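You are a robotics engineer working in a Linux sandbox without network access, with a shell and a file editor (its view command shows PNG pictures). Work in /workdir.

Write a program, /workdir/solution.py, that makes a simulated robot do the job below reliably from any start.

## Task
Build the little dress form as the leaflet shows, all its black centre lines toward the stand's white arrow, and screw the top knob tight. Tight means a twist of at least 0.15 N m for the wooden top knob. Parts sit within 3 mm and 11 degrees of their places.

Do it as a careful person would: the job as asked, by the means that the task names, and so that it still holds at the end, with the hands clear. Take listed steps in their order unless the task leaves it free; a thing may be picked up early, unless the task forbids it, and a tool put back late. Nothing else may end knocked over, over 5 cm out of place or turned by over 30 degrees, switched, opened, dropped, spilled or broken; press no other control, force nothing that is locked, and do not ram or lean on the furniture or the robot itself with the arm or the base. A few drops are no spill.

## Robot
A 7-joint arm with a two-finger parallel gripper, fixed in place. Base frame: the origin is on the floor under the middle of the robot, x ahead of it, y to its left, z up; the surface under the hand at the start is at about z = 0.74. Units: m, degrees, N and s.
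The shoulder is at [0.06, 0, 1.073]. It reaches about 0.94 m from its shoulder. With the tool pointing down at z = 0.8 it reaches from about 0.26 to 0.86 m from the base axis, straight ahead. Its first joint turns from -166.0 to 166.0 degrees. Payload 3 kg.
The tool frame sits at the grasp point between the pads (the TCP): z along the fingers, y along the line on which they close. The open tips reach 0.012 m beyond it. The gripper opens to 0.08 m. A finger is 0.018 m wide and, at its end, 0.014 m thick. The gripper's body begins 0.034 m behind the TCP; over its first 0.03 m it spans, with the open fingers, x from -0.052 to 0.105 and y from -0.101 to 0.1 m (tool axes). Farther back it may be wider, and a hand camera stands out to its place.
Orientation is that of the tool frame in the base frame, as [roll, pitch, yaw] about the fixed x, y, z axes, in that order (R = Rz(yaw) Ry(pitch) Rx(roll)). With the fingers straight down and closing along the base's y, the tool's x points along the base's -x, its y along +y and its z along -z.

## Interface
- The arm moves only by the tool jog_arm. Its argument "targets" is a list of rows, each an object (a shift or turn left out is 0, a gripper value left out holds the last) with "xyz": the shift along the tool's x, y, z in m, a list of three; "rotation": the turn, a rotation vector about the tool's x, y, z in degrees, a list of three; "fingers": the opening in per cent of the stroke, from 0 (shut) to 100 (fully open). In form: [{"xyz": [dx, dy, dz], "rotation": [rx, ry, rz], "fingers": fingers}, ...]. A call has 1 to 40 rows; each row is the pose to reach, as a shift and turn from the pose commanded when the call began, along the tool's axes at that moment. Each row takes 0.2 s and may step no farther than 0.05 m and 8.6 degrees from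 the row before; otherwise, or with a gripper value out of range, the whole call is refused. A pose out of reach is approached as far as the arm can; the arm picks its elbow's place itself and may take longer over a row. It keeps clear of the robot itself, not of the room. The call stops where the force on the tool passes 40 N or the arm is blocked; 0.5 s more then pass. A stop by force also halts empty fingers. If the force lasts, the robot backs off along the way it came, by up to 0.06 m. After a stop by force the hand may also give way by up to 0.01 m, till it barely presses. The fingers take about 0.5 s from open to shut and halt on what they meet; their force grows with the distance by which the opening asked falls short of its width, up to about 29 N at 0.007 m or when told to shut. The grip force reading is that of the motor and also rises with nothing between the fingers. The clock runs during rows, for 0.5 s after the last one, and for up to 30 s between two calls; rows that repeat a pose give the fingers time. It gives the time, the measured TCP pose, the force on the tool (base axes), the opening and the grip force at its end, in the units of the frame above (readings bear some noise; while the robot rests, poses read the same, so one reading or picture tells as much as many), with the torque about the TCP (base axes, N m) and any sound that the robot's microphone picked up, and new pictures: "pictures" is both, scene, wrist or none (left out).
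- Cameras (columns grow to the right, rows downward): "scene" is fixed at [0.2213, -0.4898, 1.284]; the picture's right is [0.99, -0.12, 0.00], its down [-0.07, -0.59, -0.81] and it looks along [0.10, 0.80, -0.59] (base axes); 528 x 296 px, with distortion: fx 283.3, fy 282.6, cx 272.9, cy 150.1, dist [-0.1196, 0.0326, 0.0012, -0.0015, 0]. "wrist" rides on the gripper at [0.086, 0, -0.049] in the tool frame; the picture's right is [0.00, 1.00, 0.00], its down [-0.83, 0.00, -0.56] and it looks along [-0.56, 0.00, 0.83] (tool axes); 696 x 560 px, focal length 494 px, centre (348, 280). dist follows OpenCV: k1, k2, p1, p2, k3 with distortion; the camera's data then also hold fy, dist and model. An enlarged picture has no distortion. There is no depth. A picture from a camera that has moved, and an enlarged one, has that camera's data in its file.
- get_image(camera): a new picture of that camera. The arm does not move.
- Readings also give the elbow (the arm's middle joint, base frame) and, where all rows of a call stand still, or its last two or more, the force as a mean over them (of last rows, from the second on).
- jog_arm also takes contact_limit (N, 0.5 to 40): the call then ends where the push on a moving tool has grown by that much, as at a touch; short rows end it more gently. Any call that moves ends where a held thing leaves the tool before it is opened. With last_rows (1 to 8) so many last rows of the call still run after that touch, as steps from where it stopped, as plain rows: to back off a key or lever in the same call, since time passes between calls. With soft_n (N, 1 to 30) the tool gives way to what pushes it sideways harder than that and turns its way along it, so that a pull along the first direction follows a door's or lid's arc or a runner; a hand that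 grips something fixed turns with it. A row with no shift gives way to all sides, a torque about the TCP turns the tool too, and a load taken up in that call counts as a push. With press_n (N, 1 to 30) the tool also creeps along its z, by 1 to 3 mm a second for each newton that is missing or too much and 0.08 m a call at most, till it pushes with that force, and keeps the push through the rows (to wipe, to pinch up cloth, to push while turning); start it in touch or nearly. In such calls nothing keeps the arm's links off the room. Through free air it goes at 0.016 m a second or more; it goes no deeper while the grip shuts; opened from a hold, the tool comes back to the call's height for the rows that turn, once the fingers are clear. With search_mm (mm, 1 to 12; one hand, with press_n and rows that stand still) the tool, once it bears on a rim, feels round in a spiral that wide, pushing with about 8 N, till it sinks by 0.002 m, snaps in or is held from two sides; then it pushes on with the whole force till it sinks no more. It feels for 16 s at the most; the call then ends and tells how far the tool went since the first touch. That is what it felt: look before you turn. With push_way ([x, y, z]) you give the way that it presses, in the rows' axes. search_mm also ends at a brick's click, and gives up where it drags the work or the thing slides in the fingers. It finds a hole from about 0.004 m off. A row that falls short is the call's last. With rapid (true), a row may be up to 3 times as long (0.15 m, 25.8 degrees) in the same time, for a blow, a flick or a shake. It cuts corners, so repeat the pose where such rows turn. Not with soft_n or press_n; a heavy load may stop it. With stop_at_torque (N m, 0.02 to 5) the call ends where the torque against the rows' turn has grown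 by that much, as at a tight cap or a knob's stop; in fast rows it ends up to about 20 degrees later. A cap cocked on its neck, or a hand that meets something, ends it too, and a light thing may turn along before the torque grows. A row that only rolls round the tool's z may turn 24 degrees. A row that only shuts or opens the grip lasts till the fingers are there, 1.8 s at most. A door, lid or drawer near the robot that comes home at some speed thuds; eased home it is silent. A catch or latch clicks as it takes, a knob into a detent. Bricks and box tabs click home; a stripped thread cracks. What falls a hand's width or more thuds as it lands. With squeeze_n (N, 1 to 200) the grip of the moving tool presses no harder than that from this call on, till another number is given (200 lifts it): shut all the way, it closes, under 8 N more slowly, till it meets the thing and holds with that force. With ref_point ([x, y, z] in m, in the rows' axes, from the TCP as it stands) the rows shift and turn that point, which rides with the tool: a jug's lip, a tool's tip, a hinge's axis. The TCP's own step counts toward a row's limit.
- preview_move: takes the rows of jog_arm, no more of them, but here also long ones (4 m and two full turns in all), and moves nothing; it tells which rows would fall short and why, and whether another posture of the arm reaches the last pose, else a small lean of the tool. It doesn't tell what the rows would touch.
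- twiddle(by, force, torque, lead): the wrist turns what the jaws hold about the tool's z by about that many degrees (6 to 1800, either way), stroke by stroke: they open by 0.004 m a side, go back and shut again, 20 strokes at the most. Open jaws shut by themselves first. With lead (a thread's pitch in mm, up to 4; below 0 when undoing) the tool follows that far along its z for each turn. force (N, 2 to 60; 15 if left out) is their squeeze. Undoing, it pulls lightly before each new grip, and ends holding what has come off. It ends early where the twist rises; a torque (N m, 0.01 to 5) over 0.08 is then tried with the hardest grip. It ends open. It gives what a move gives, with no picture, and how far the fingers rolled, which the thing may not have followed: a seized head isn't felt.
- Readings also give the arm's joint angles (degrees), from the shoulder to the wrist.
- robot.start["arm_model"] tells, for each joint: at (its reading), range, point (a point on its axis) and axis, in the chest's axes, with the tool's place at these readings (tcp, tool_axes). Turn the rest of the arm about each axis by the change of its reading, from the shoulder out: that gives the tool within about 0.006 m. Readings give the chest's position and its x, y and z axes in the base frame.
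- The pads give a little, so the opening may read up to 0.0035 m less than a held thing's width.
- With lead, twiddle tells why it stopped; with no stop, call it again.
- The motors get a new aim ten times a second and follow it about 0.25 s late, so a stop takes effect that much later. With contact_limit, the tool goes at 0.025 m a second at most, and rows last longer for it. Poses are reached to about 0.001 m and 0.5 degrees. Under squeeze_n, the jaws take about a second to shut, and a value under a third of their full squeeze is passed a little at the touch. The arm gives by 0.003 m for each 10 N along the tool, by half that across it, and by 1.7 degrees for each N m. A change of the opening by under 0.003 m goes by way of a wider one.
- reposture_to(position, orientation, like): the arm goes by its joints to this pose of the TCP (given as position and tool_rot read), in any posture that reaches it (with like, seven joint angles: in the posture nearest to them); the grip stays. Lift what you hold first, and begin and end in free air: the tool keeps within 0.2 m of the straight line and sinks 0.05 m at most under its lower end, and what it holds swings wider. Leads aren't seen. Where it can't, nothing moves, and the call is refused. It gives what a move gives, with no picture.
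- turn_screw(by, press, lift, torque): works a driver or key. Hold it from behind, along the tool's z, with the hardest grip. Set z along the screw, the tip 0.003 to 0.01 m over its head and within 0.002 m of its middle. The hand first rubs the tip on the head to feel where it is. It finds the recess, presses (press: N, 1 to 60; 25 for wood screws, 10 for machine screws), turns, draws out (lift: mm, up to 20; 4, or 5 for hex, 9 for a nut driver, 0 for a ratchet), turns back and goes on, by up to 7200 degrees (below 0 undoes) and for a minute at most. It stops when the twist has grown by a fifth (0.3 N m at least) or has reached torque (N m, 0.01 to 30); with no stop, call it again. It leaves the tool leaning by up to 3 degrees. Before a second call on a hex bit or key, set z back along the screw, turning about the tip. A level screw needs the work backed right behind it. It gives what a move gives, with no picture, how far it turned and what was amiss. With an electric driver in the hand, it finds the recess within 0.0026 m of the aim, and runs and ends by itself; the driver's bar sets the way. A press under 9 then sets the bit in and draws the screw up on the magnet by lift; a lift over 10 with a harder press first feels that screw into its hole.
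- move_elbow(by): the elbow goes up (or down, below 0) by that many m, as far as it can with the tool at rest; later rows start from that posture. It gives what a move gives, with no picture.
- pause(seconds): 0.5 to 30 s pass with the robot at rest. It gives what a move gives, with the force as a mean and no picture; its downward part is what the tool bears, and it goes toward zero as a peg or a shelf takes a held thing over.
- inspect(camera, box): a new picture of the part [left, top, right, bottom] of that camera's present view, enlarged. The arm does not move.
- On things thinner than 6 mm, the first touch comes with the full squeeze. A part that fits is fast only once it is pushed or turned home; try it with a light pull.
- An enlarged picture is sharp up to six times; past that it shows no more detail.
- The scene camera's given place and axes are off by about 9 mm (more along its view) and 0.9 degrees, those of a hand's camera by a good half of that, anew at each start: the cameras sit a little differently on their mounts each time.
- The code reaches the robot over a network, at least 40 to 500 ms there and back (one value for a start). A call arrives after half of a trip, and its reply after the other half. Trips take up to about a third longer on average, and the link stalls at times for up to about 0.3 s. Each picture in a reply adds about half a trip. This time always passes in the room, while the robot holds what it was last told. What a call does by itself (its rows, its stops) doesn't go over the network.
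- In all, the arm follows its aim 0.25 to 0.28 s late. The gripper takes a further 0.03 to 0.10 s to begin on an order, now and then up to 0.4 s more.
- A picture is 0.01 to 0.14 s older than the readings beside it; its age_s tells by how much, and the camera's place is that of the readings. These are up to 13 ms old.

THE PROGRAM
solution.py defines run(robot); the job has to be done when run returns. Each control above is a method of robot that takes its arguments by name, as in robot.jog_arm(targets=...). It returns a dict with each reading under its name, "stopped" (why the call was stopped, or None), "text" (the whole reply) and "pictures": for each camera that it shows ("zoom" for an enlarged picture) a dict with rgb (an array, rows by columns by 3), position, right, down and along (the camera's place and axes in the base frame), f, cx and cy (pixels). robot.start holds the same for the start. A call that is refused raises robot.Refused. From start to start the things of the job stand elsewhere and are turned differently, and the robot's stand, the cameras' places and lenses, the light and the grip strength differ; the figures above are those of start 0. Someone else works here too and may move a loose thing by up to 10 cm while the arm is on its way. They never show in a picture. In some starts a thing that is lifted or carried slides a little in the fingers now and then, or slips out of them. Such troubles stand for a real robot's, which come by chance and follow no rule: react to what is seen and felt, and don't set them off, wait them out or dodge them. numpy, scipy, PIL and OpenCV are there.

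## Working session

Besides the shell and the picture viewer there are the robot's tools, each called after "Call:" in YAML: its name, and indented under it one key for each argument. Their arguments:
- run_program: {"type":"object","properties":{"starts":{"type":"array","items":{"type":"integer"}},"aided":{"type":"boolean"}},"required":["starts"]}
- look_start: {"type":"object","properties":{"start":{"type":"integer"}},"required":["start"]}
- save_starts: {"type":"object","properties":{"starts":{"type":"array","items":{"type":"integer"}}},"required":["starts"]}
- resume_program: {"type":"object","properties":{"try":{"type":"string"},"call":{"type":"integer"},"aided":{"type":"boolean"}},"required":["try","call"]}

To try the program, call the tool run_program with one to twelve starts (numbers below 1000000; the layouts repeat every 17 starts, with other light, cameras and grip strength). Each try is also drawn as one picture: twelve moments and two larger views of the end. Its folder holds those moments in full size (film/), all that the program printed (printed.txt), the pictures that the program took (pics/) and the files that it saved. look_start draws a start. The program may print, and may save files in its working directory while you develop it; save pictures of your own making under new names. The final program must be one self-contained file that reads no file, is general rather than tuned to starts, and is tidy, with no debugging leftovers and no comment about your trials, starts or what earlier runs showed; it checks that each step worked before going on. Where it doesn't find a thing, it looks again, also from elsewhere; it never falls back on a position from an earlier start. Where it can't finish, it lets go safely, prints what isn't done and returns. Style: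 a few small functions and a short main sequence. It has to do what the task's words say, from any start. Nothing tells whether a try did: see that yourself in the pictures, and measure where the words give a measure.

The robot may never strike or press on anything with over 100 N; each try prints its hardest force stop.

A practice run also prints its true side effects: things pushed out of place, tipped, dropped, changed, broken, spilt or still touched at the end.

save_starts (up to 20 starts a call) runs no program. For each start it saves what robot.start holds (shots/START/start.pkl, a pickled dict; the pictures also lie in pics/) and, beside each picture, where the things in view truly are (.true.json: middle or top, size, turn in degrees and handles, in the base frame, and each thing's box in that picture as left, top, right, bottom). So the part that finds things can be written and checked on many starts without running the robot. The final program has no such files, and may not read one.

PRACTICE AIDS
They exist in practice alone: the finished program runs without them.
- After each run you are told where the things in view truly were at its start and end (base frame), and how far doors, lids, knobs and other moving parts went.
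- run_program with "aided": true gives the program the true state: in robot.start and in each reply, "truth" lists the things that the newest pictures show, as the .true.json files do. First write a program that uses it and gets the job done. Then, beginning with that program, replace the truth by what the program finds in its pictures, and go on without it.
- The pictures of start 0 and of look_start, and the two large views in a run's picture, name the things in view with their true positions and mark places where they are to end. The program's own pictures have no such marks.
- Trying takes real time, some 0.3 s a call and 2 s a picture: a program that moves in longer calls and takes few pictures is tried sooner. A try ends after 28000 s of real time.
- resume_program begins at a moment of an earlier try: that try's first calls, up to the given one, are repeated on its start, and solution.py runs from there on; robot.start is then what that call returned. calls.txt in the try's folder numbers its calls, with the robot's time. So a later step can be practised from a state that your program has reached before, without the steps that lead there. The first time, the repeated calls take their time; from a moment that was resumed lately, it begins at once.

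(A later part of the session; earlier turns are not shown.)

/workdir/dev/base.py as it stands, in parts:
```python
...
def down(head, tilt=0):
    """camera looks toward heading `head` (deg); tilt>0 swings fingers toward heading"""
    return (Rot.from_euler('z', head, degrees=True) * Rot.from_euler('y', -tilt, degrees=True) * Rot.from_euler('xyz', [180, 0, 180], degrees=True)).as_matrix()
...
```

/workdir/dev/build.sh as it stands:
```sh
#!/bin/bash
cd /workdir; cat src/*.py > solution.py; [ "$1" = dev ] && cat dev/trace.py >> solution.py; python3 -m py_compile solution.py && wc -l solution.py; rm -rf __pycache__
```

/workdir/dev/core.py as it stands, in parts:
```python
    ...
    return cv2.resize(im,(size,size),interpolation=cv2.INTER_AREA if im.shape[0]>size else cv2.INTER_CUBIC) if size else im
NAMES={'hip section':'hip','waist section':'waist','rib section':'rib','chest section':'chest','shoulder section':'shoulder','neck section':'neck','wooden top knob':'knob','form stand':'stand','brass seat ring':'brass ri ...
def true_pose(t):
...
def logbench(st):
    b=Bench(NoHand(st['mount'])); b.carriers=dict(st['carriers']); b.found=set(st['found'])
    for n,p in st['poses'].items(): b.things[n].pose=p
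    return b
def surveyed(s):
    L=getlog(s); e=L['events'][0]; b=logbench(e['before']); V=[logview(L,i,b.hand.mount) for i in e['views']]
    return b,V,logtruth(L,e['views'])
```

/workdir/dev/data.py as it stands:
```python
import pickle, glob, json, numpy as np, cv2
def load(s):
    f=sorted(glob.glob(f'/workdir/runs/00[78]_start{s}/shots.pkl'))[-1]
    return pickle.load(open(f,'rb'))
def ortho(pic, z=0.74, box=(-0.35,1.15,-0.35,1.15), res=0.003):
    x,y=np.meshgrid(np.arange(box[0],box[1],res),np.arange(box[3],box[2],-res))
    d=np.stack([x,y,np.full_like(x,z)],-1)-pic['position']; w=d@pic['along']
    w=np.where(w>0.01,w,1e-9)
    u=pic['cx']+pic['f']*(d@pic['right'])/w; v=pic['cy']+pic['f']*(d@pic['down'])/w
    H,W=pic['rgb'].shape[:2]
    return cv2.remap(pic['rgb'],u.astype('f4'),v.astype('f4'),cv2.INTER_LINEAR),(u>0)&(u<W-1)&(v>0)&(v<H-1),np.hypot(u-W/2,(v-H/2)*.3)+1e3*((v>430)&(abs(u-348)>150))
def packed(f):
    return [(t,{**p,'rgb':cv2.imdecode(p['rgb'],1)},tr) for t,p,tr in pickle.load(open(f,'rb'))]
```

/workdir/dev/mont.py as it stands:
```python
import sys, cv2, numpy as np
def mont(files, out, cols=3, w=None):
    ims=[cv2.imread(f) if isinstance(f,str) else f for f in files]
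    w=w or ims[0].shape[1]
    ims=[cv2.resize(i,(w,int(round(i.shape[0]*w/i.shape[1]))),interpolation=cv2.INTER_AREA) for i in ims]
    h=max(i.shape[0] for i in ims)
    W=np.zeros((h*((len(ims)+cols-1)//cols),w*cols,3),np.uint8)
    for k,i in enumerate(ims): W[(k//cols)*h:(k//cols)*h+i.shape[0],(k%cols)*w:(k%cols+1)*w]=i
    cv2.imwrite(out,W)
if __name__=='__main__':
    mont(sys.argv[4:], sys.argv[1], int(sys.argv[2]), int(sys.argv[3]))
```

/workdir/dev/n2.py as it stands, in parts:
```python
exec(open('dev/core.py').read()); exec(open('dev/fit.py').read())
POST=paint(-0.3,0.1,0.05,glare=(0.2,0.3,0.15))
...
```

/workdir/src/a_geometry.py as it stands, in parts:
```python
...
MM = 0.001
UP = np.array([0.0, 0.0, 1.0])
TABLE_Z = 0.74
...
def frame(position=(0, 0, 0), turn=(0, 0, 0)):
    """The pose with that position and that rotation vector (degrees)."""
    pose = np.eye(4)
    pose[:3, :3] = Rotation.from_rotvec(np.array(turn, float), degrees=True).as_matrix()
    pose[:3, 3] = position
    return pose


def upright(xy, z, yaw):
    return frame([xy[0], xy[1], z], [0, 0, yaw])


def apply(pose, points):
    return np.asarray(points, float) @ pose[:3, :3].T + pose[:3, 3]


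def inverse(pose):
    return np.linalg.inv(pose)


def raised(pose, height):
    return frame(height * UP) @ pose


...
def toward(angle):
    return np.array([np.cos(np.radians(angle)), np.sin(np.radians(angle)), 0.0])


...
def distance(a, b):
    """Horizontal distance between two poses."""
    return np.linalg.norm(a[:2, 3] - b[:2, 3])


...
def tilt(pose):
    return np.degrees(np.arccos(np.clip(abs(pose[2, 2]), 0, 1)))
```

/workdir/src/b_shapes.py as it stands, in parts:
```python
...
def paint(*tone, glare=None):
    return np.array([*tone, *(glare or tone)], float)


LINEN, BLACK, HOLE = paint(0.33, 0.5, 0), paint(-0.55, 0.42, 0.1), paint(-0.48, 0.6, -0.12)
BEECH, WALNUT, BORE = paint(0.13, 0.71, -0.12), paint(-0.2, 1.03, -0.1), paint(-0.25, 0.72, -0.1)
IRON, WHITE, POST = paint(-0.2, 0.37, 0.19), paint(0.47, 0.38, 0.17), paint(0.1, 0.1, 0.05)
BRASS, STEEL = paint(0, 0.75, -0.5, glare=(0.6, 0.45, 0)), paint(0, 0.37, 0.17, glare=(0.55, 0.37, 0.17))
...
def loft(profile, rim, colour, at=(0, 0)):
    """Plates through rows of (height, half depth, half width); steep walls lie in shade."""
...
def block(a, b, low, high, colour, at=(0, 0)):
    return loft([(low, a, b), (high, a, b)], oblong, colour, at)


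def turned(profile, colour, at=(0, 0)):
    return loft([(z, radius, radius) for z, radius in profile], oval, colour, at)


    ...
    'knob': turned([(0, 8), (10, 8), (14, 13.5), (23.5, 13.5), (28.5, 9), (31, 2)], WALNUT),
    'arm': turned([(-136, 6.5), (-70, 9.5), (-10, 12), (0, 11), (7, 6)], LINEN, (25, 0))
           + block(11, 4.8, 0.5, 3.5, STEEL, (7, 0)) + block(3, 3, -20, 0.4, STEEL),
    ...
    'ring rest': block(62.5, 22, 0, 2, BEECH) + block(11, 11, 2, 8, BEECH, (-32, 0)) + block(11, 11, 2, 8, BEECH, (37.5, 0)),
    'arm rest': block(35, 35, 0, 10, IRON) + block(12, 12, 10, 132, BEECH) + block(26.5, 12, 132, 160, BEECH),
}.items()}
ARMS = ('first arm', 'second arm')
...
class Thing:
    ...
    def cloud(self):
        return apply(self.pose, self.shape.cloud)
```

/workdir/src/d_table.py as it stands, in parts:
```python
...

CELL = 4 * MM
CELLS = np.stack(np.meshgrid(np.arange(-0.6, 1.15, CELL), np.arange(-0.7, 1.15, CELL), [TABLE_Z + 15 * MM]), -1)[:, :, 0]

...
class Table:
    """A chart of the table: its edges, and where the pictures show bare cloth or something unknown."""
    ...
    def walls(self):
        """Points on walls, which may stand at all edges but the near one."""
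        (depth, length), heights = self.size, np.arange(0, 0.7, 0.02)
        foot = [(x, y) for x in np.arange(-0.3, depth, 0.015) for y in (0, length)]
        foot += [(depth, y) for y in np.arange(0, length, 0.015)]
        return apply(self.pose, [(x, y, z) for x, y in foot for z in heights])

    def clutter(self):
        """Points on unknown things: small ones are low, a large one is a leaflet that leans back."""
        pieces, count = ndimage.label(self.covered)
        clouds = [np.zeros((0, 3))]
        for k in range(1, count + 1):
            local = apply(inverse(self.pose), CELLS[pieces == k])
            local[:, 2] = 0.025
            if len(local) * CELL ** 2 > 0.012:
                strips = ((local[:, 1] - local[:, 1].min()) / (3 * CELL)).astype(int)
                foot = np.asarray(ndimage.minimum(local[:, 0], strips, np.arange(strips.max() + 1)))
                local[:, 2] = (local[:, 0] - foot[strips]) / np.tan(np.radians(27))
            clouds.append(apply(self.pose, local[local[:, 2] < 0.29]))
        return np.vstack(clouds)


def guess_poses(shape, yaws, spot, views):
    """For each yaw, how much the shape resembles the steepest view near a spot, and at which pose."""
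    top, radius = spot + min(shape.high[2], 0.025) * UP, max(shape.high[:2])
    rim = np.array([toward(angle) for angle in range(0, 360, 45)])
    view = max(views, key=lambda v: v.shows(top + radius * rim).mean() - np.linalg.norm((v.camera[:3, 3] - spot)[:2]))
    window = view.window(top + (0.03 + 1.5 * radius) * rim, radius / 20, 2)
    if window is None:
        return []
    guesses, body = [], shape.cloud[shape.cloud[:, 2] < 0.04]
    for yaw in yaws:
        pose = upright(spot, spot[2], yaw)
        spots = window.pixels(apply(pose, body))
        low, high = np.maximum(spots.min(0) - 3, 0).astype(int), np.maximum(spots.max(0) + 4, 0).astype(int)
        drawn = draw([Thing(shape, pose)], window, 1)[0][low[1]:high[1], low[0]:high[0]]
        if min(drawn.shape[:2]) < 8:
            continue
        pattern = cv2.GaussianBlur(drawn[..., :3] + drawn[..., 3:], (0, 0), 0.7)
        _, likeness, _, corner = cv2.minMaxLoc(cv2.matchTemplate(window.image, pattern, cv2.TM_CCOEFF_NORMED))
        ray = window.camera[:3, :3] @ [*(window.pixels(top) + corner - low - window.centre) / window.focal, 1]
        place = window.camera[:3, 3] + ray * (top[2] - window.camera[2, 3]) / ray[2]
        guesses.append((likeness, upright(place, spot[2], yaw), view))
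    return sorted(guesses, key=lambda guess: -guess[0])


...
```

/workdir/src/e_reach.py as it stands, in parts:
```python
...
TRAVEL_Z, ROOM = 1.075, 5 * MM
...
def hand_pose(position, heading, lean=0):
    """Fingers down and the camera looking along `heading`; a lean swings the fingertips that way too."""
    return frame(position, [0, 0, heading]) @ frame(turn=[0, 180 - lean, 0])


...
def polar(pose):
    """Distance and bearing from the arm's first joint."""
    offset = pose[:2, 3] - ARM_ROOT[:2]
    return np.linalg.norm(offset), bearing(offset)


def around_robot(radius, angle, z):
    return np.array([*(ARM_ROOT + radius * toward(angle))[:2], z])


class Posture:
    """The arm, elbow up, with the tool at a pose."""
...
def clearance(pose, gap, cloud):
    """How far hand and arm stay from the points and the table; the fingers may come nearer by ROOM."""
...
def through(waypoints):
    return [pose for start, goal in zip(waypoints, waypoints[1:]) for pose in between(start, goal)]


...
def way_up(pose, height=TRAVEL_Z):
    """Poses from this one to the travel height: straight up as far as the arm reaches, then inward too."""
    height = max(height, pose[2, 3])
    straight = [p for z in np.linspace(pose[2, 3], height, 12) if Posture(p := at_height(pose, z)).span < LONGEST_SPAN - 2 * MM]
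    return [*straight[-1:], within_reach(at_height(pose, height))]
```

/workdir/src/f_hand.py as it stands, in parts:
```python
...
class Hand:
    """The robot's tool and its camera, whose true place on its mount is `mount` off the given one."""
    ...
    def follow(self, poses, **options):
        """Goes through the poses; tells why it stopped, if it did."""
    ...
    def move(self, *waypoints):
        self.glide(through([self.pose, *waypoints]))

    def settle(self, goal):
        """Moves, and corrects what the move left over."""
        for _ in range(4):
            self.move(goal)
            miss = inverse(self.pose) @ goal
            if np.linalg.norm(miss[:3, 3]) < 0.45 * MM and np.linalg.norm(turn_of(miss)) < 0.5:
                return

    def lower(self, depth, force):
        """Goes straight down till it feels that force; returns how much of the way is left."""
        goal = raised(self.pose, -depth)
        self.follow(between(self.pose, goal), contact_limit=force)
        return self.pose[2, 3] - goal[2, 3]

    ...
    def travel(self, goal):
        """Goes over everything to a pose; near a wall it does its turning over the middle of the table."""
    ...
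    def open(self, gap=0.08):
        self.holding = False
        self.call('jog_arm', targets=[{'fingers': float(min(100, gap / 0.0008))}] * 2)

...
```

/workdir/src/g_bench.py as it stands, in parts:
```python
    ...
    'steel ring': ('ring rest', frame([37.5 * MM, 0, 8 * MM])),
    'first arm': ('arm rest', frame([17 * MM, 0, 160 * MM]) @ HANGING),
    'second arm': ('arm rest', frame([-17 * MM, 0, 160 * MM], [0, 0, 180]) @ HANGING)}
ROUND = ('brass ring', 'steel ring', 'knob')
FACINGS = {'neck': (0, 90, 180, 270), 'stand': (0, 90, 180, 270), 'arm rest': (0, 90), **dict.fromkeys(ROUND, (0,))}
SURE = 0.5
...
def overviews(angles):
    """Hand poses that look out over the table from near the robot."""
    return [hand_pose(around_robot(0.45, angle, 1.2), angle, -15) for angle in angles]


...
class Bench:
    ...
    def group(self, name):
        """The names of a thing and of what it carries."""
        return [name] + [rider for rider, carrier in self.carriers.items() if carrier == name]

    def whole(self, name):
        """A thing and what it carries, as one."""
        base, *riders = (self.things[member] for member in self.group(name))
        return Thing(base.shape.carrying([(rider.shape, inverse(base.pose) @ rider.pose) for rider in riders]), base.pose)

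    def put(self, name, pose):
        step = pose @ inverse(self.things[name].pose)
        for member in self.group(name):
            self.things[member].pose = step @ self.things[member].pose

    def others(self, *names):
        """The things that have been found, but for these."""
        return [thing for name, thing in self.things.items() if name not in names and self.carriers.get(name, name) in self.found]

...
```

```bash
cd /workdir && cat > dev/sub.py <<'E'
def sub(f,a,b):
    f='/workdir/src/'+f if '/' not in f else f
    s=open(f).read(); assert s.count(a)==1,(f,a,s.count(a)); open(f,'w').write(s.replace(a,b))
def cut(f,a,b,new):
    f='/workdir/src/'+f if '/' not in f else f
    s=open(f).read(); i=s.index(a); j=s.index(b,i) if b else len(s); open(f,'w').write(s[:i]+new+s[j:])
E
python3 - <<'E'
exec(open('dev/sub.py').read())
sub('b_shapes.py',"IRON, WHITE, POST = paint(-0.2, 0.37, 0.19), paint(0.47, 0.38, 0.17), paint(0.1, 0.1, 0.05)","IRON, WHITE, POST = paint(-0.2, 0.37, 0.19), paint(0.47, 0.38, 0.17), paint(-0.3, 0.1, 0.05, glare=(0.2, 0.3, 0.15))")
cut('b_shapes.py',"    'arm': turned","    'ring rest'","""    'arm': turned([(-136, 7), (-70, 10.3), (-10, 12), (0, 11), (7, 5)], LINEN, (28, 0))
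           + block(11, 4.6, 0.5, 2.3, STEEL, (7.5, 0)) + block(3, 3, -20, 0.4, STEEL),
    'stand': turned([(0, 66), (5, 66), (20, 10.5), (50, 10.5)], IRON)
             + [(15, np.array([[60, 0], [35, 11], [35, -11]]), WHITE)]
             + loft([(50, 5, 5), (228, 5, 5), (232, 3, 3)], oblong, POST)
             + turned([(232, 3), (246, 3), (249, 1.8)], STEEL),
""")
sub('b_shapes.py',"block(35, 35, 0, 10, IRON) + block(12, 12, 10, 132, BEECH) + block(26.5, 12, 132, 160, BEECH)","block(34, 34, 0, 8, IRON) + block(11, 11, 8, 134, BEECH) + block(27, 12, 134, 160, BEECH)")
sub('g_bench.py',"frame([17 * MM","frame([16.5 * MM"); sub('g_bench.py',"frame([-17 * MM","frame([-16.5 * MM")
sub('g_bench.py',"'stand': (0, 90, 180, 270)","'stand': range(0, 360, 20)")
E
cat > src/h_plan.py <<'E'


# ---------------------------------------------------------------- choosing grips and ways

@dataclass
class Part:
    """The height of a part's seat on the stand, and how it is gripped (mm and degrees, in its own axes)."""
    seat: float
    width: float
    fingertips: float
    headings: tuple
    middle: float = 0.0


ANY, SQUARE, ACROSS = tuple(range(0, 360, 15)), (0, 90, 180, 270), (90, 270)
ALONG_HOOK = (0, 15, -15, 28, -28, 180, 165, 195, 152, 208)
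PARTS = {
    'brass ring': Part(50, 45, -4.5, ANY), 'hip': Part(56, 56, 18, ACROSS), 'waist': Part(92, 50, 14, ACROSS),
    'rib': Part(124, 55, 10, ACROSS), 'chest': Part(152, 58, 14, ACROSS), 'shoulder': Part(184, 53, 4, ACROSS),
    'neck': Part(214, 31, 5, SQUARE), 'steel ring': Part(234, 30, -4.5, SQUARE), 'knob': Part(240, 27, 9, ANY),
    **dict.fromkeys(ARMS, Part(209, 24, -15, ALONG_HOOK, middle=28)), 'stand': Part(0, 10, 208, SQUARE)}
STEPS = tuple(name for name in PARTS if name != 'stand')
LEANS = (0, -10, 10, -20, 20, -30, 30)
STUD_Z, LOWEST_OVER_POST, HIGH_TRAVEL_Z = TABLE_Z + 249 * MM, TABLE_Z + 222 * MM, 1.19
LIFT, AMPLE = 0.045, 12 * MM


def opening(name):
    return (PARTS[name].width + 16) * MM


def grips(name, leans=LEANS):
    """Poses of the tool in a part's axes, the most upright first."""
    part = PARTS[name]
    return [hand_pose(MM * np.array([part.middle, 0, part.fingertips + toward(abs(lean)) @ [12, 9, 0]]), heading, lean)
            for lean in leans for heading in part.headings]


def seats(bench, name):
    """The poses in which a part may sit on the form."""
    seat = raised(bench.things['stand'].pose, PARTS[name].seat * MM)
    if name not in ARMS:
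        return [seat @ frame(turn=[0, 0, turn]) for turn in (range(0, 360, 30) if name in ROUND else [0])]
    sockets = [bench.things['shoulder'].pose if bench.carriers.get('shoulder') else raised(seat, -25 * MM)] * 2
    sockets = [pose @ frame([0, side * 43 * MM, 25 * MM], [0, 0, side * 90]) for pose, side in zip(sockets, (1, -1))]
    return [socket for socket in sockets if all(distance(socket, bench.things[arm].pose) > 0.01 for arm in ARMS if arm != name)]


class Space:
    """The free space for the hand with a part, among all things but those named."""

    def __init__(self, bench, name, *ignored):
        self.name, self.load = name, bench.whole(name).shape.cloud[::5]
        self.cloud = np.vstack([bench.fixtures] + [thing.cloud for thing in bench.others(*bench.group(name), *ignored)])
        self.tree = cKDTree(self.cloud)

    def room(self, waypoints, grip):
        """The least clearance of the hand from the first waypoint on, and of the part from the second on."""
        least = clearance(waypoints[0], opening(self.name), self.cloud)
        for pose in through(waypoints[1:2] + waypoints[1:]):
            if least < ROOM:
                break
            load = self.tree.query(apply(pose @ inverse(grip), self.load), distance_upper_bound=AMPLE)[0].min()
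            least = min(least, load + 2 * MM, clearance(pose, opening(self.name), self.cloud))
        return min(least, AMPLE)

    def way(self, pose, grip):
        """The room on the best way from a part's pose up to the travel height, and its waypoints."""
        at = pose @ grip
        lifted, ways = raised(at, LIFT), []
        if self.name not in ARMS:
            ways = [[at, lifted, *way_up(lifted)]]
        for out, aside in ((12, 0), (3, 0), (3, 55), (3, -55)) * (self.name in ARMS):
            beside = frame(MM * pose[:3, :3] @ [out, aside, 0]) @ lifted
            ways.append([at, lifted, beside, *way_up(beside, HIGH_TRAVEL_Z)])
        return max(((self.room(way, grip), way) for way in ways), key=lambda option: option[0])


def space_to_pick(bench, name):
    return Space(bench, name, 'ring rest' if name in ROUND[:2] else '')


def space_to_fit(bench, name):
    return Space(bench, name, *bench.group('stand') * (name not in ARMS))


def way_to_seat(space, seat, grip):
    """As `Space.way`, but ending where the hand lets go: the post keeps it from following a part down."""
    short = 0 if space.name in ARMS else max(0, LOWEST_OVER_POST - (seat @ grip)[2, 3])
    if space.name == 'knob':
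        if tilt(grip) > 2 or min(clearance(seat @ other, 0.04, space.cloud) for other in grips('knob', [0])
                                 if Posture(seat @ other).possible or not Posture(seat @ other).in_reach) < ROOM:
            return -1.0, []
    return space.way(raised(seat, short), grip)


def plan_fitting(bench, name, pose=None):
    """A grip with which the part can be both picked up and fitted, and its seat; None if there is none."""
    pick, fit, options = space_to_pick(bench, name), space_to_fit(bench, name), []
    for grip in grips(name):
        room = pick.way(bench.things[name].pose if pose is None else pose, grip)[0]
        for seat in seats(bench, name) if room >= ROOM else []:
            options.append((min(room, way_to_seat(fit, seat, grip)[0]), grip, seat))
            if options[-1][0] >= AMPLE:
                return grip, seat
    room, grip, seat = max(options, key=lambda option: option[0], default=(0, None, None))
    return (grip, seat) if room >= ROOM else None
E
cat > dev/n3.py <<'E'
exec(open('dev/core.py').read())
def mk(s):
    b,V,T=surveyed(s); b.put('stand',upright(b.things['stand'].place,.74,T['stand']['yaw']-90)); b.table=Table(V,b.others()); b.fixtures=np.vstack([b.table.walls(),b.table.clutter()]); return s,(dict(poses={n:t.pose for n,t in b.things.items()},carriers=b.carriers,found=b.found,mount=b.hand.mount),b.table,b.fixtures)
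with Pool(2) as p: R=dict(p.map(mk,range(34,51)))
pickle.dump(R,open('dev/benches.pkl','wb'))
ims=[]
for s,(st,tb,fx) in R.items():
    b=logbench(st); im=np.full((480,640,3),255,'u1')
    def px(P): P=apply(inverse(tb.pose),P); return (620-P[:,1]*560).astype(int).clip(0,639),(400-P[:,0]*560).astype(int).clip(0,479)
    x,y=px(fx); 
    for k in np.argsort(fx[:,2]): cv2.circle(im,(int(x[k]),int(y[k])),1,(int(min(255,(fx[k,2]-.74)*800)),100,0),-1)
    for n,t in b.things.items():
        x,y=px(t.cloud); im[y,x]=(0,0,200); cv2.putText(im,n[:3],(int(x.mean()),int(y.mean())),0,.5,(0,0,0))
    x,y=px(np.array([around_robot(.8,a,0) for a in range(-30,130)])); im[y,x]=0
    cv2.putText(im,f'{s} L{s%17}',(10,470),0,.8,(0,0,0)); ims.append(im)
mont(ims,'m.png',4,500)
E
time python3 dev/n3.py
```

```text
real	0m4.987s
user	0m7.208s
sys	0m1.178s
```

View /workdir/m.png

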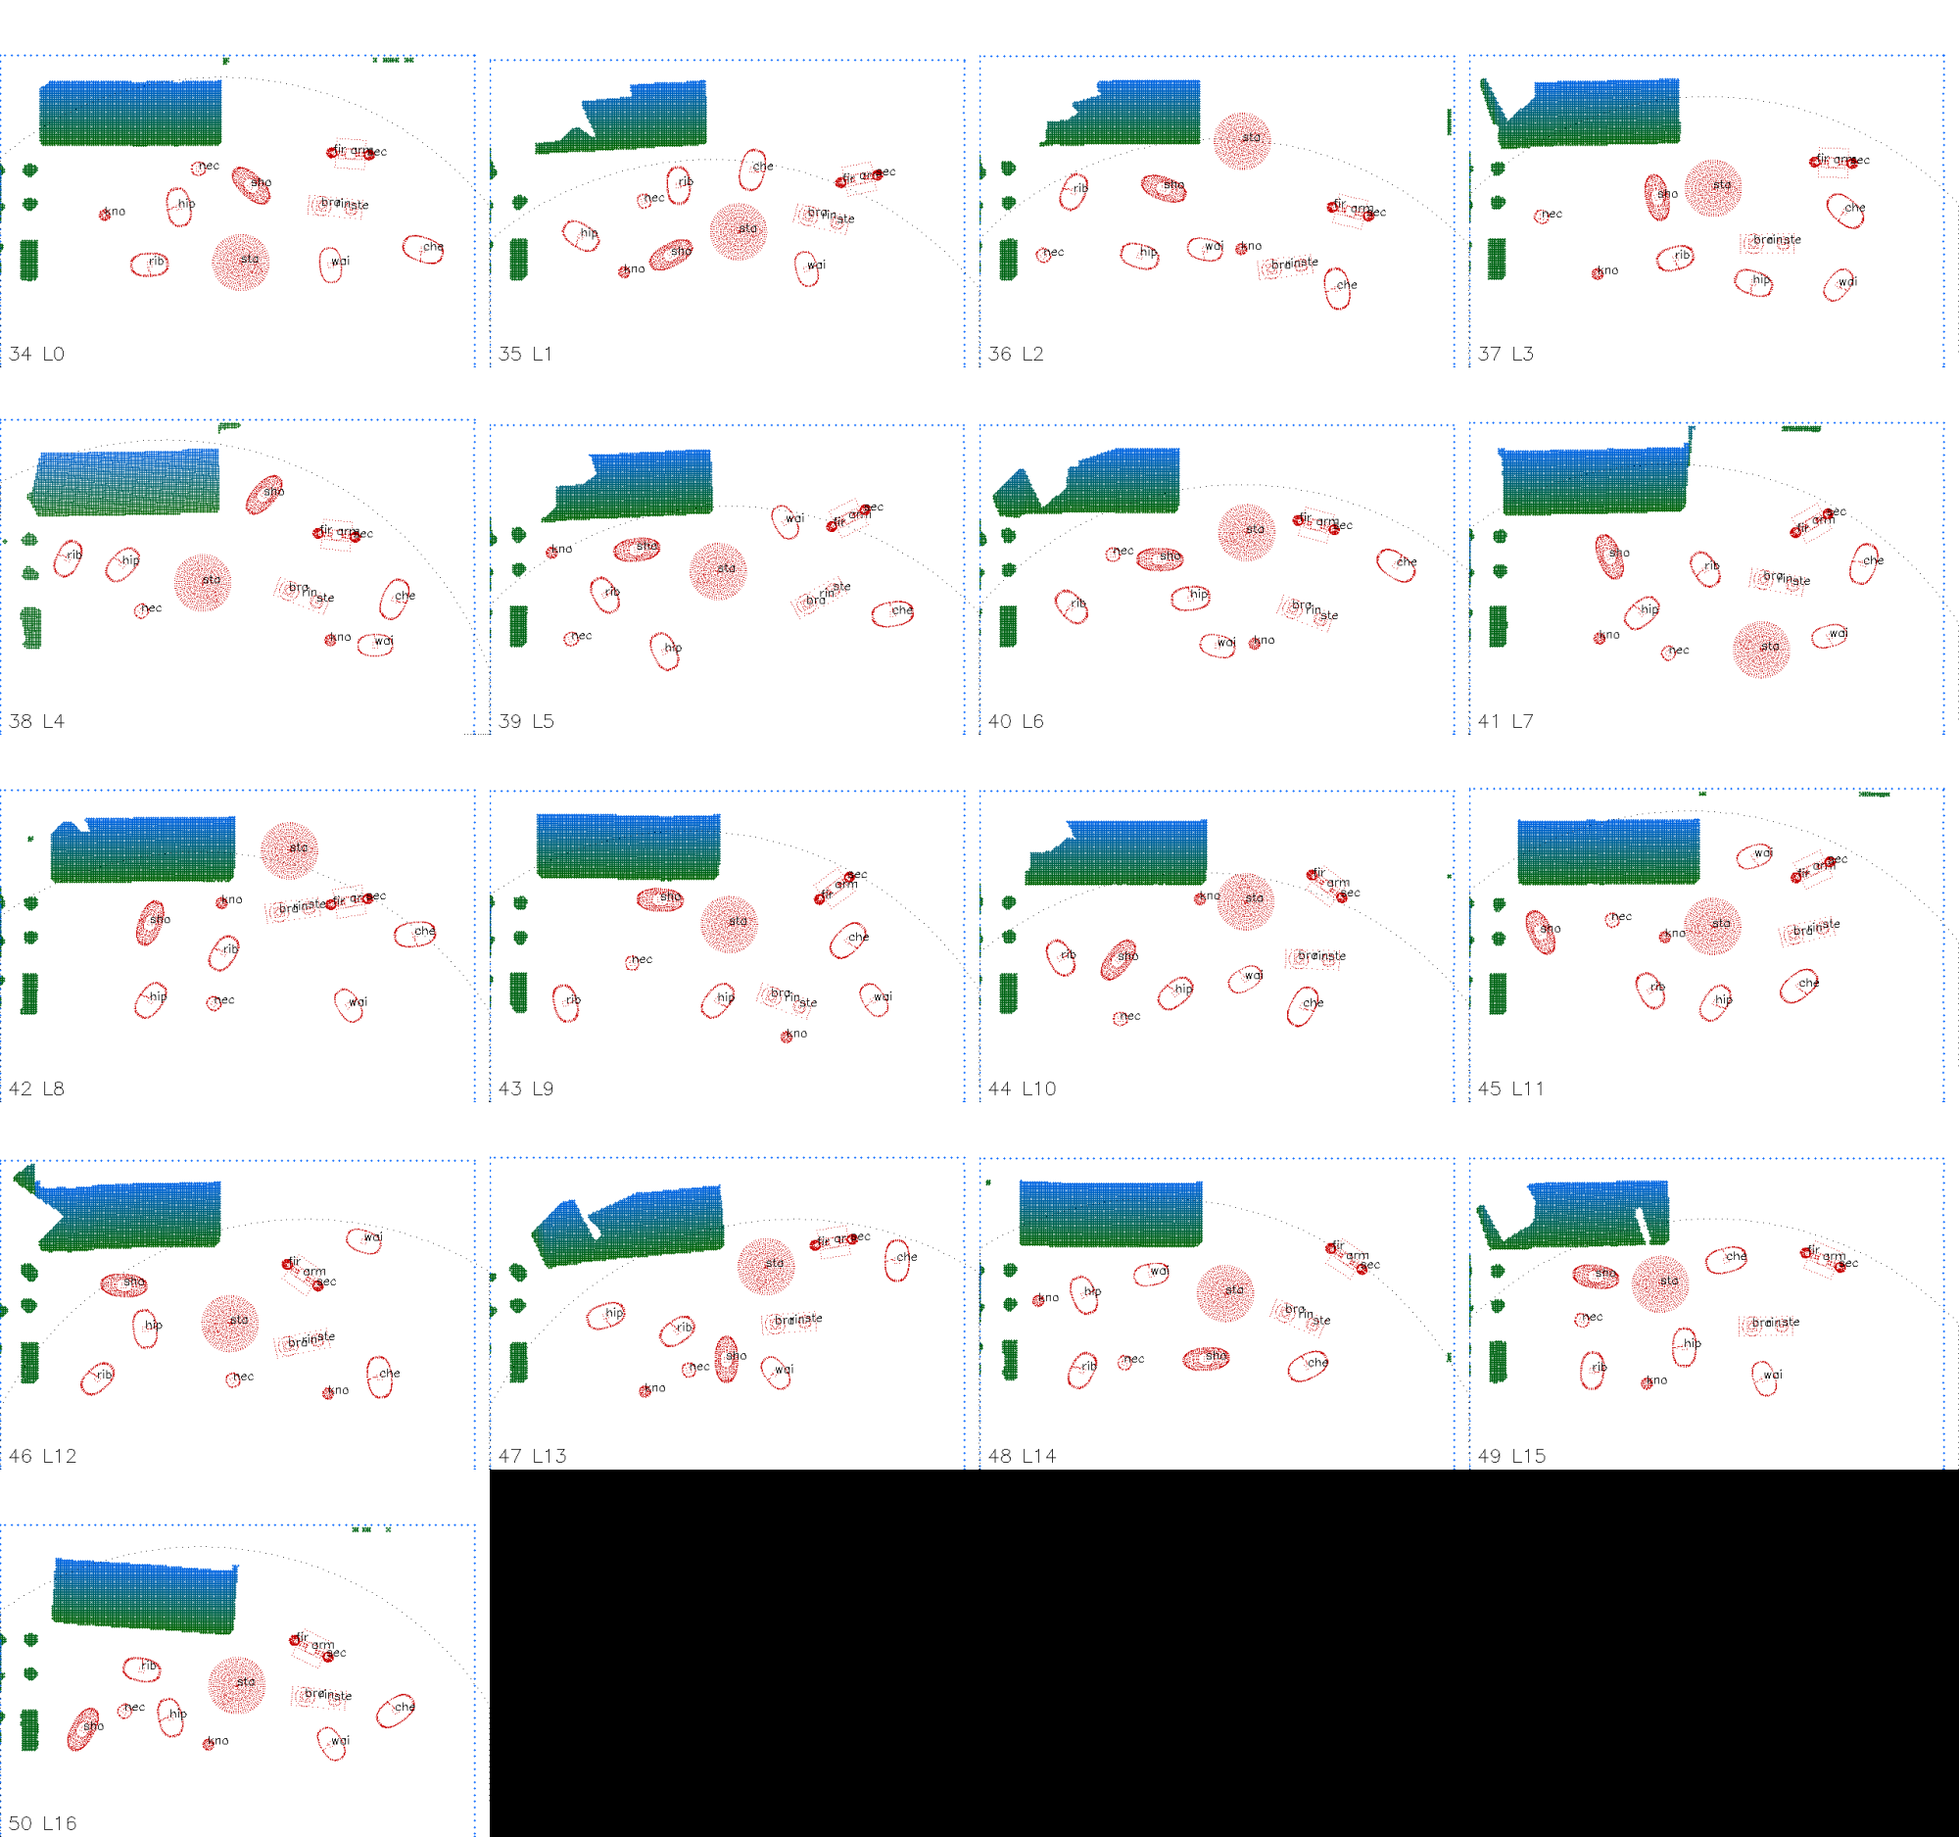

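```bash
cd /workdir && python3 - <<'E'
exec(open('dev/sub.py').read())
cut('d_table.py',"        for k in range(1, count + 1):\n            local = apply(inverse(self.pose), CELLS[pieces == k])","def guess_poses","""        for k in range(1, count + 1):
            local = apply(inverse(self.pose), CELLS[pieces == k]) * [1, 1, 0] + 0.025 * UP
            if len(local) * CELL ** 2 > 0.012:
                strips = ((local[:, 1] - local[:, 1].min()) / (2 * CELL)).astype(int)
                feet = ndimage.grey_opening(ndimage.minimum(local[:, 0], strips, np.arange(strips.max() + 1)), 7)
                local = [(foot + z * LEAFLET_SLOPE, local[:, 1].min() + (2 * strip + 1) * CELL, z)
                         for strip, foot in enumerate(feet) for z in np.arange(0, 0.29, 2 * CELL)]
            clouds.append(apply(self.pose, local))
        return np.vstack(clouds)


""")
sub('d_table.py',"CELL = 4 * MM\n","CELL, LEAFLET_SLOPE = 4 * MM, 0.5\n")
E
python3 dev/n3.py
cat > dev/n4.py <<'E'
exec(open('dev/core.py').read())
R=pickle.load(open('dev/benches.pkl','rb'))
def bench_of(s):
    st,tb,fx=R[s]; b=logbench(st); b.table=tb; b.fixtures=fx; return b
def one(s):
    b=bench_of(s); o=[]; t0=time.time()
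    for n in STEPS:
        p=plan_fitting(b,n)
        if p is None:
            pk=space_to_pick(b,n); ft=space_to_fit(b,n)
            A=max(pk.way(b.things[n].pose,g)[0] for g in grips(n)); B=max(way_to_seat(ft,s_,g)[0] for g in grips(n) for s_ in seats(b,n)[:2])
            o.append(f'[{n} pick {A*1e3:.0f} fit {B*1e3:.0f}]'); seat=seats(b,n)[0]
        else:
            seat=p[1]
            if tilt(p[0])>1: o.append(f'{n[:6]}:{tilt(p[0]):.0f}')
        b.things[n].pose=seat; b.carriers[n]='stand'
    print(s,f'L{s%17} {time.time()-t0:.0f}s',' '.join(o),flush=True)
if __name__=='__main__':
  with Pool(2) as p: p.map(one,range(34,51),1)
E
time python3 dev/n4.py
cp src/z_run.py dev/z_survey.py
cat > src/z_run.py <<'E'


def run(robot):
    hand = Hand(robot)
    hand.travel(overviews([50])[0]); T = {t['name']: t for t in robot.get_image(camera='wrist')['truth']}
    t = T['shoulder section']; c = np.array(t['centre']); print(t)
    for force in (3, 8):
        hand.travel(hand_pose([c[0], c[1], TRAVEL_Z], 45, 0)); hand.open(0)
        hand.move(hand_pose([c[0], c[1], .81], 45, 0)); hand.settle(hand_pose([c[0], c[1], .80], 45, 0))
        print(hand.lower(0.03, 2))
        goal = frame(-0.04 * toward(45)) @ hand.pose
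        hand.follow([hand.pose] * 3 + [frame(-s * toward(45)) @ hand.pose for s in np.arange(.003, .04, .003)], press_n=force)
        hand.move(raised(hand.pose, .06)); hand.open()
        t = {t['name']: t for t in robot.get_image(camera='wrist')['truth']}['shoulder section']; print(t); c = np.array(t['centre'])
E
dev/build.sh dev
```

```text
35 L1 30s brass :10 [chest pick -46 fit 12] first :10 [second arm pick 7 fit 9]
34 L0 40s waist:10 rib:10 should:10 first :10 second:10
37 L3 53s brass :10 hip:20 waist:10 rib:10 [shoulder pick 4 fit 12] steel :10 [knob pick 12 fit 12] first :10 second:10
36 L2 89s brass :10 hip:10 [waist pick 12 fit 12] rib:10 [chest pick 12 fit 12] should:10 neck:10 steel :10 [knob pick 12 fit -1000] first :10 [second arm pick 7 fit 0]
38 L4 42s neck:10 first :20 second:10
39 L5 43s [waist pick 10 fit 12] [shoulder pick 2 fit 12] [knob pick 12 fit 12] first :20 [second arm pick 7 fit 9]
40 L6 46s waist:20 [knob pick 12 fit 12] first :10 second:10
41 L7 45s brass :10 hip:10 waist:10 neck:20 steel :30 [knob pick 12 fit 12] first :10 second:10
43 L9 38s brass :10 hip:10 rib:10 [chest pick 3 fit 12] [shoulder pick 0 fit 12] steel :10 [knob pick 12 fit 12] first :10 second:10
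42 L8 67s brass :20 hip:20 waist:20 rib:20 chest:20 [shoulder pick 12 fit 12] [neck pick 12 fit 12] [steel ring pick 0 fit 12] [knob pick 12 fit -1000] first :30 [second arm pick 7 fit -1000]
44 L10 19s neck:10 [knob pick 5 fit 12] first :20 second:10
45 L11 32s hip:10 waist:10 rib:10 chest:10 first :10 second:10
46 L12 34s chest:10 should:20 neck:30 [knob pick 12 fit 12] first :30 second:10
47 L13 28s waist:10 should:10 first :20 second:30
48 L14 25s [waist pick 0 fit 12] rib:10 should:20 neck:10 first :30 second:10
49 L15 52s waist:10 [shoulder pick 0 fit 12] [knob pick 12 fit 12] first :20 second:10
50 L16 44s hip:10 waist:10 rib:10 should:10 neck:10 [knob pick 12 fit 12] first :30 second:20
1034 solution.py
real	6m7.891s
user	11m58.935s
sys	0m4.349s
```

Call:
run_program:
  starts: [43]
  aided: true

```text
start 43: the program ran to its end; ended at 39 s after 24 calls; force stops 0; side effects: none; picture: runs/014_start43/film.png
truly, at the start (base frame, m): form stand middle [0.537, 0.347, 0.864], turned 56.0 degrees; brass seat ring middle [0.489, 0.159, 0.751], turned 115.0 degrees; hip section middle [0.393, 0.24, 0.758], turned 5.0 degrees; waist section middle [0.652, -0.016, 0.756], turned -102.0 degrees; rib section middle [0.136, 0.486, 0.754], turned 60.0 degrees; chest section middle [0.707, 0.125, 0.756], turned 0.0 degrees; shoulder section middle [0.463, 0.501, 0.755], turned -47.0 degrees; neck section middle [0.313, 0.443, 0.75], turned -136.0 degrees; steel neck ring middle [0.518, 0.095, 0.751], turned 115.0 degrees; padded arm middle [0.801, 0.23, 0.835], turned -8.0 degrees; padded arm middle [0.74, 0.239, 0.835], turned 172.0 degrees; wooden top knob middle [0.447, 0.067, 0.755], turned -41.0 degrees; ring rest middle [0.502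, 0.129, 0.744], turned -65.0 degrees
truly, at the end (base frame, m): form stand middle [0.537, 0.347, 0.864], turned 56.0 degrees; brass seat ring middle [0.489, 0.159, 0.751], turned 115.0 degrees; hip section middle [0.393, 0.24, 0.758], turned 5.0 degrees; waist section middle [0.652, -0.016, 0.756], turned -102.0 degrees; rib section middle [0.136, 0.486, 0.754], turned 60.0 degrees; chest section middle [0.707, 0.125, 0.756], turned 0.0 degrees; shoulder section middle [0.392, 0.413, 0.755], turned -43.0 degrees; neck section middle [0.313, 0.443, 0.75], turned -136.0 degrees; steel neck ring middle [0.518, 0.095, 0.751], turned 115.0 degrees; padded arm middle [0.801, 0.23, 0.835], turned -8.0 degrees; padded arm middle [0.74, 0.239, 0.835], turned 172.0 degrees; wooden top knob middle [0.447, 0.067, 0.755], turned -41.0 degrees; dress form leaflet middle [0.51, 0.656, 0.873], turned -46.0 degrees; ring rest middle [0.502, 0.129, 0.744], turned -65.0 degrees; yellow fly weight middle [0.166, 0.668, 0.753], turned 135.0 degrees; yellow fly weight middle [0.223, 0.725, 0.753], turned 135.0 degrees
{'name': 'shoulder section', 'centre': [0.463, 0.501, 0.755], 'size': [0.11, 0.054, 0.03], 'yaw': -47.0, 'tilt': 0, 'foot_top_z': [0.74, 0.77]}
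    #3 t=6 jog_arm {} p=[462.4, 498.7, 1074.6] F=[0.3, -0.7, 0.0] M=[-0.01, -0.04, 0.02] gap=0.0 j7=8.1 stop=None
    #9 t=15 jog_arm {'contact_limit': 2} p=[463.8, 499.8, 768.9] F=[0.2, 0.4, -0.6] M=[-0.04, 0.02, -0.02] gap=0.0 j7=12.1 stop=None
-0.0018999999999999018
    #10 t=18 jog_arm {'press_n': 3} p=[437.1, 472.7, 752.3] F=[3.1, 1.8, 2.9] M=[0.04, -0.01, -0.01] gap=0.0 j7=13.3 stop=None
    #12 t=21 jog_arm {} p=[438.2, 471.8, 811.5] F=[0.1, 0.9, 0.5] M=[0.05, 0.0, 0.03] gap=0.0799 j7=12.2 stop=None
{'name': 'shoulder section', 'centre': [0.418, 0.439, 0.755], 'size': [0.11, 0.054, 0.03], 'yaw': -43.0, 'tilt': 0, 'foot_top_z': [0.74, 0.77]}
    #15 t=27 jog_arm {} p=[417.4, 438.7, 1074.5] F=[0.9, -0.3, 0.4] M=[0.0, 0.04, -0.02] gap=0.0 j7=6.1 stop=None
    #18 t=32 jog_arm {'contact_limit': 2} p=[417.7, 439.4, 782.0] F=[-0.4, -0.5, 1.4] M=[-0.05, -0.01, 0.01] gap=0.0 j7=13.0 stop=stopped in row 1: the force on the tool changed by as much as was asked; the commanded pose now lies on the row's line, as far along as the tool got
0.0121
    #19 t=36 jog_arm {'press_n': 8} p=[392.6, 413.8, 782.4] F=[1.4, 1.3, 7.6] M=[-0.05, 0.01, 0.02] gap=0.0 j7=13.8 stop=None
    #21 t=38 jog_arm {} p=[390.2, 411.9, 837.5] F=[-0.5, -0.2, 0.6] M=[0.01, 0.01, -0.02] gap=0.0799 j7=12.2 stop=None
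{'name': 'shoulder section', 'centre': [0.392, 0.413, 0.755], 'size': [0.11, 0.054, 0.03], 'yaw': -43.0, 'tilt': 0, 'foot_top_z': [0.74, 0.77]}
```

```bash
cd /workdir
cat > dev/n5.py <<'E'
exec(open('dev/n4.py').read().split('def one')[0])
for s,n in ((34,'waist'),(34,'rib'),(37,'knob'),(50,'knob'),(50,'hip')):
    b=bench_of(s); pk=space_to_pick(b,n); ft=space_to_fit(b,n)
    for g in grips(n,[0])[:2]:
        p=b.things[n].pose@g; P=Posture(p); r,w=pk.way(b.things[n].pose,g)
        print(s,n,round(polar(p)[0],3),P.in_reach,P.possible,round(P.span,3),round(r*1e3,1),[round(clearance(x,.07,pk.cloud)*1e3) for x in through(w)],round(way_to_seat(ft,seats(b,n)[0],g)[0]*1e3,1))
print(len(pk.cloud))
import cProfile; cProfile.run("plan_fitting(b,'brass ring')",sort='tottime')
E
python3 dev/n5.py | head -40
```

```text
34 waist 0.443 False False 0.368 -1000.0 [-1000, 49, 63, 83, 99, 100, 106, 117, 136, 159, 159] 12.0
34 waist 0.443 False False 0.368 -1000.0 [-1000, -1000, -1000, -1000, -1000, -1000, -1000, -1000, -1000, -1000, -1000] 12.0
34 rib 0.399 False False 0.328 -1000.0 [-1000, -1000, -1000, -1000, -1000, -1000, -1000, -1000, -1000, -1000, -1000, -1000] 12.0
34 rib 0.399 False False 0.328 -1000.0 [-1000, -1000, 89, 96, 96, 96, 101, 110, 125, 145, 168, 168] 12.0
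37 knob 0.466 False False 0.392 -1000.0 [-1000, -1000, -1000, -1000, -1000, -1000, -1000, -1000, -1000, -1000, -1000, -1000] 12.0
37 knob 0.466 False False 0.392 -1000.0 [-1000, 100, 130, 157, 178, 199, 223, 279, 309, 339, 369, 369] 12.0
50 knob 0.339 False False 0.44 -1000.0 [-1000, -1000, -1000, -1000, -1000, -1000, -1000, -1000, -1000, -1000, -1000, -1000] 12.0
50 knob 0.339 False False 0.44 -1000.0 [-1000, -1000, -1000, 45, 45, 45, 47, 57, 77, 102, 129, 129] 12.0
50 hip 0.407 False False 0.333 -1000.0 [-1000, -1000, 62, 62, 62, 64, 71, 87, 110, 137, 137] -1000.0
50 hip 0.407 False False 0.333 -1000.0 [-1000, -1000, 61, 61, 62, 64, 71, 87, 110, 137, 137] 12.0
18793
         80498 function calls (80486 primitive calls) in 0.126 seconds

   Ordered by: internal time

   ncalls  tottime  percall  cumtime  percall filename:lineno(function)
      600    0.024    0.000    0.024    0.000 {method 'reduce' of 'numpy.ufunc' objects}
       20    0.022    0.001    0.074    0.004 e_reach.py:73(clearance)
       40    0.008    0.000    0.013    0.000 e_reach.py:68(box_distances)
      576    0.007    0.000    0.023    0.000 numeric.py:1556(cross)
     3478    0.006    0.000    0.009    0.000 numeric.py:1420(normalize_axis_tuple)
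     2192    0.006    0.000    0.017    0.000 _linalg.py:2623(norm)
       72    0.005    0.000    0.039    0.001 e_reach.py:40(__init__)
        2    0.005    0.003    0.009    0.005 h_plan.py:52(__init__)
     1728    0.004    0.000    0.015    0.000 numeric.py:1482(moveaxis)
      532    0.004    0.000    0.005    0.000 a_geometry.py:23(frame)
       40    0.003    0.000    0.003    0.000 {built-in method numpy._core._multiarray_umath.c_einsum}
     1728    0.002    0.000    0.008    0.000 a_geometry.py:68(unit)
       80    0.001    0.000    0.002    0.000 a_geometry.py:35(apply)
      120    0.001    0.000    0.001    0.000 _methods.py:98(_clip)
     2112    0.001    0.000    0.001    0.000 {method 'dot' of 'numpy.ndarray' objects}
        4    0.001    0.000    0.083    0.021 h_plan.py:57(room)
     6956    0.001    0.000    0.002    0.000 numeric.py:1469(<genexpr>)
    11146    0.001    0.000    0.001    0.000 {built-in method builtins.len}
       50    0.001    0.000    0.004    0.000 a_geometry.py:47(turn_of)
      582    0.001    0.000    0.001    0.000 _twodim_base_impl.py:176(eye)
      240    0.001    0.000    0.001    0.000 a_geometry.py:55(toward)
       50    0.001    0.000    0.002    0.000 numeric.py:2373(isclose)
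       48    0.001    0.000    0.002    0.000 _linalg.py:557(inv)
     5206    0.001    0.000    0.001    0.000 {built-in method numpy.lib.array_utils.normalize_axis_index}
```

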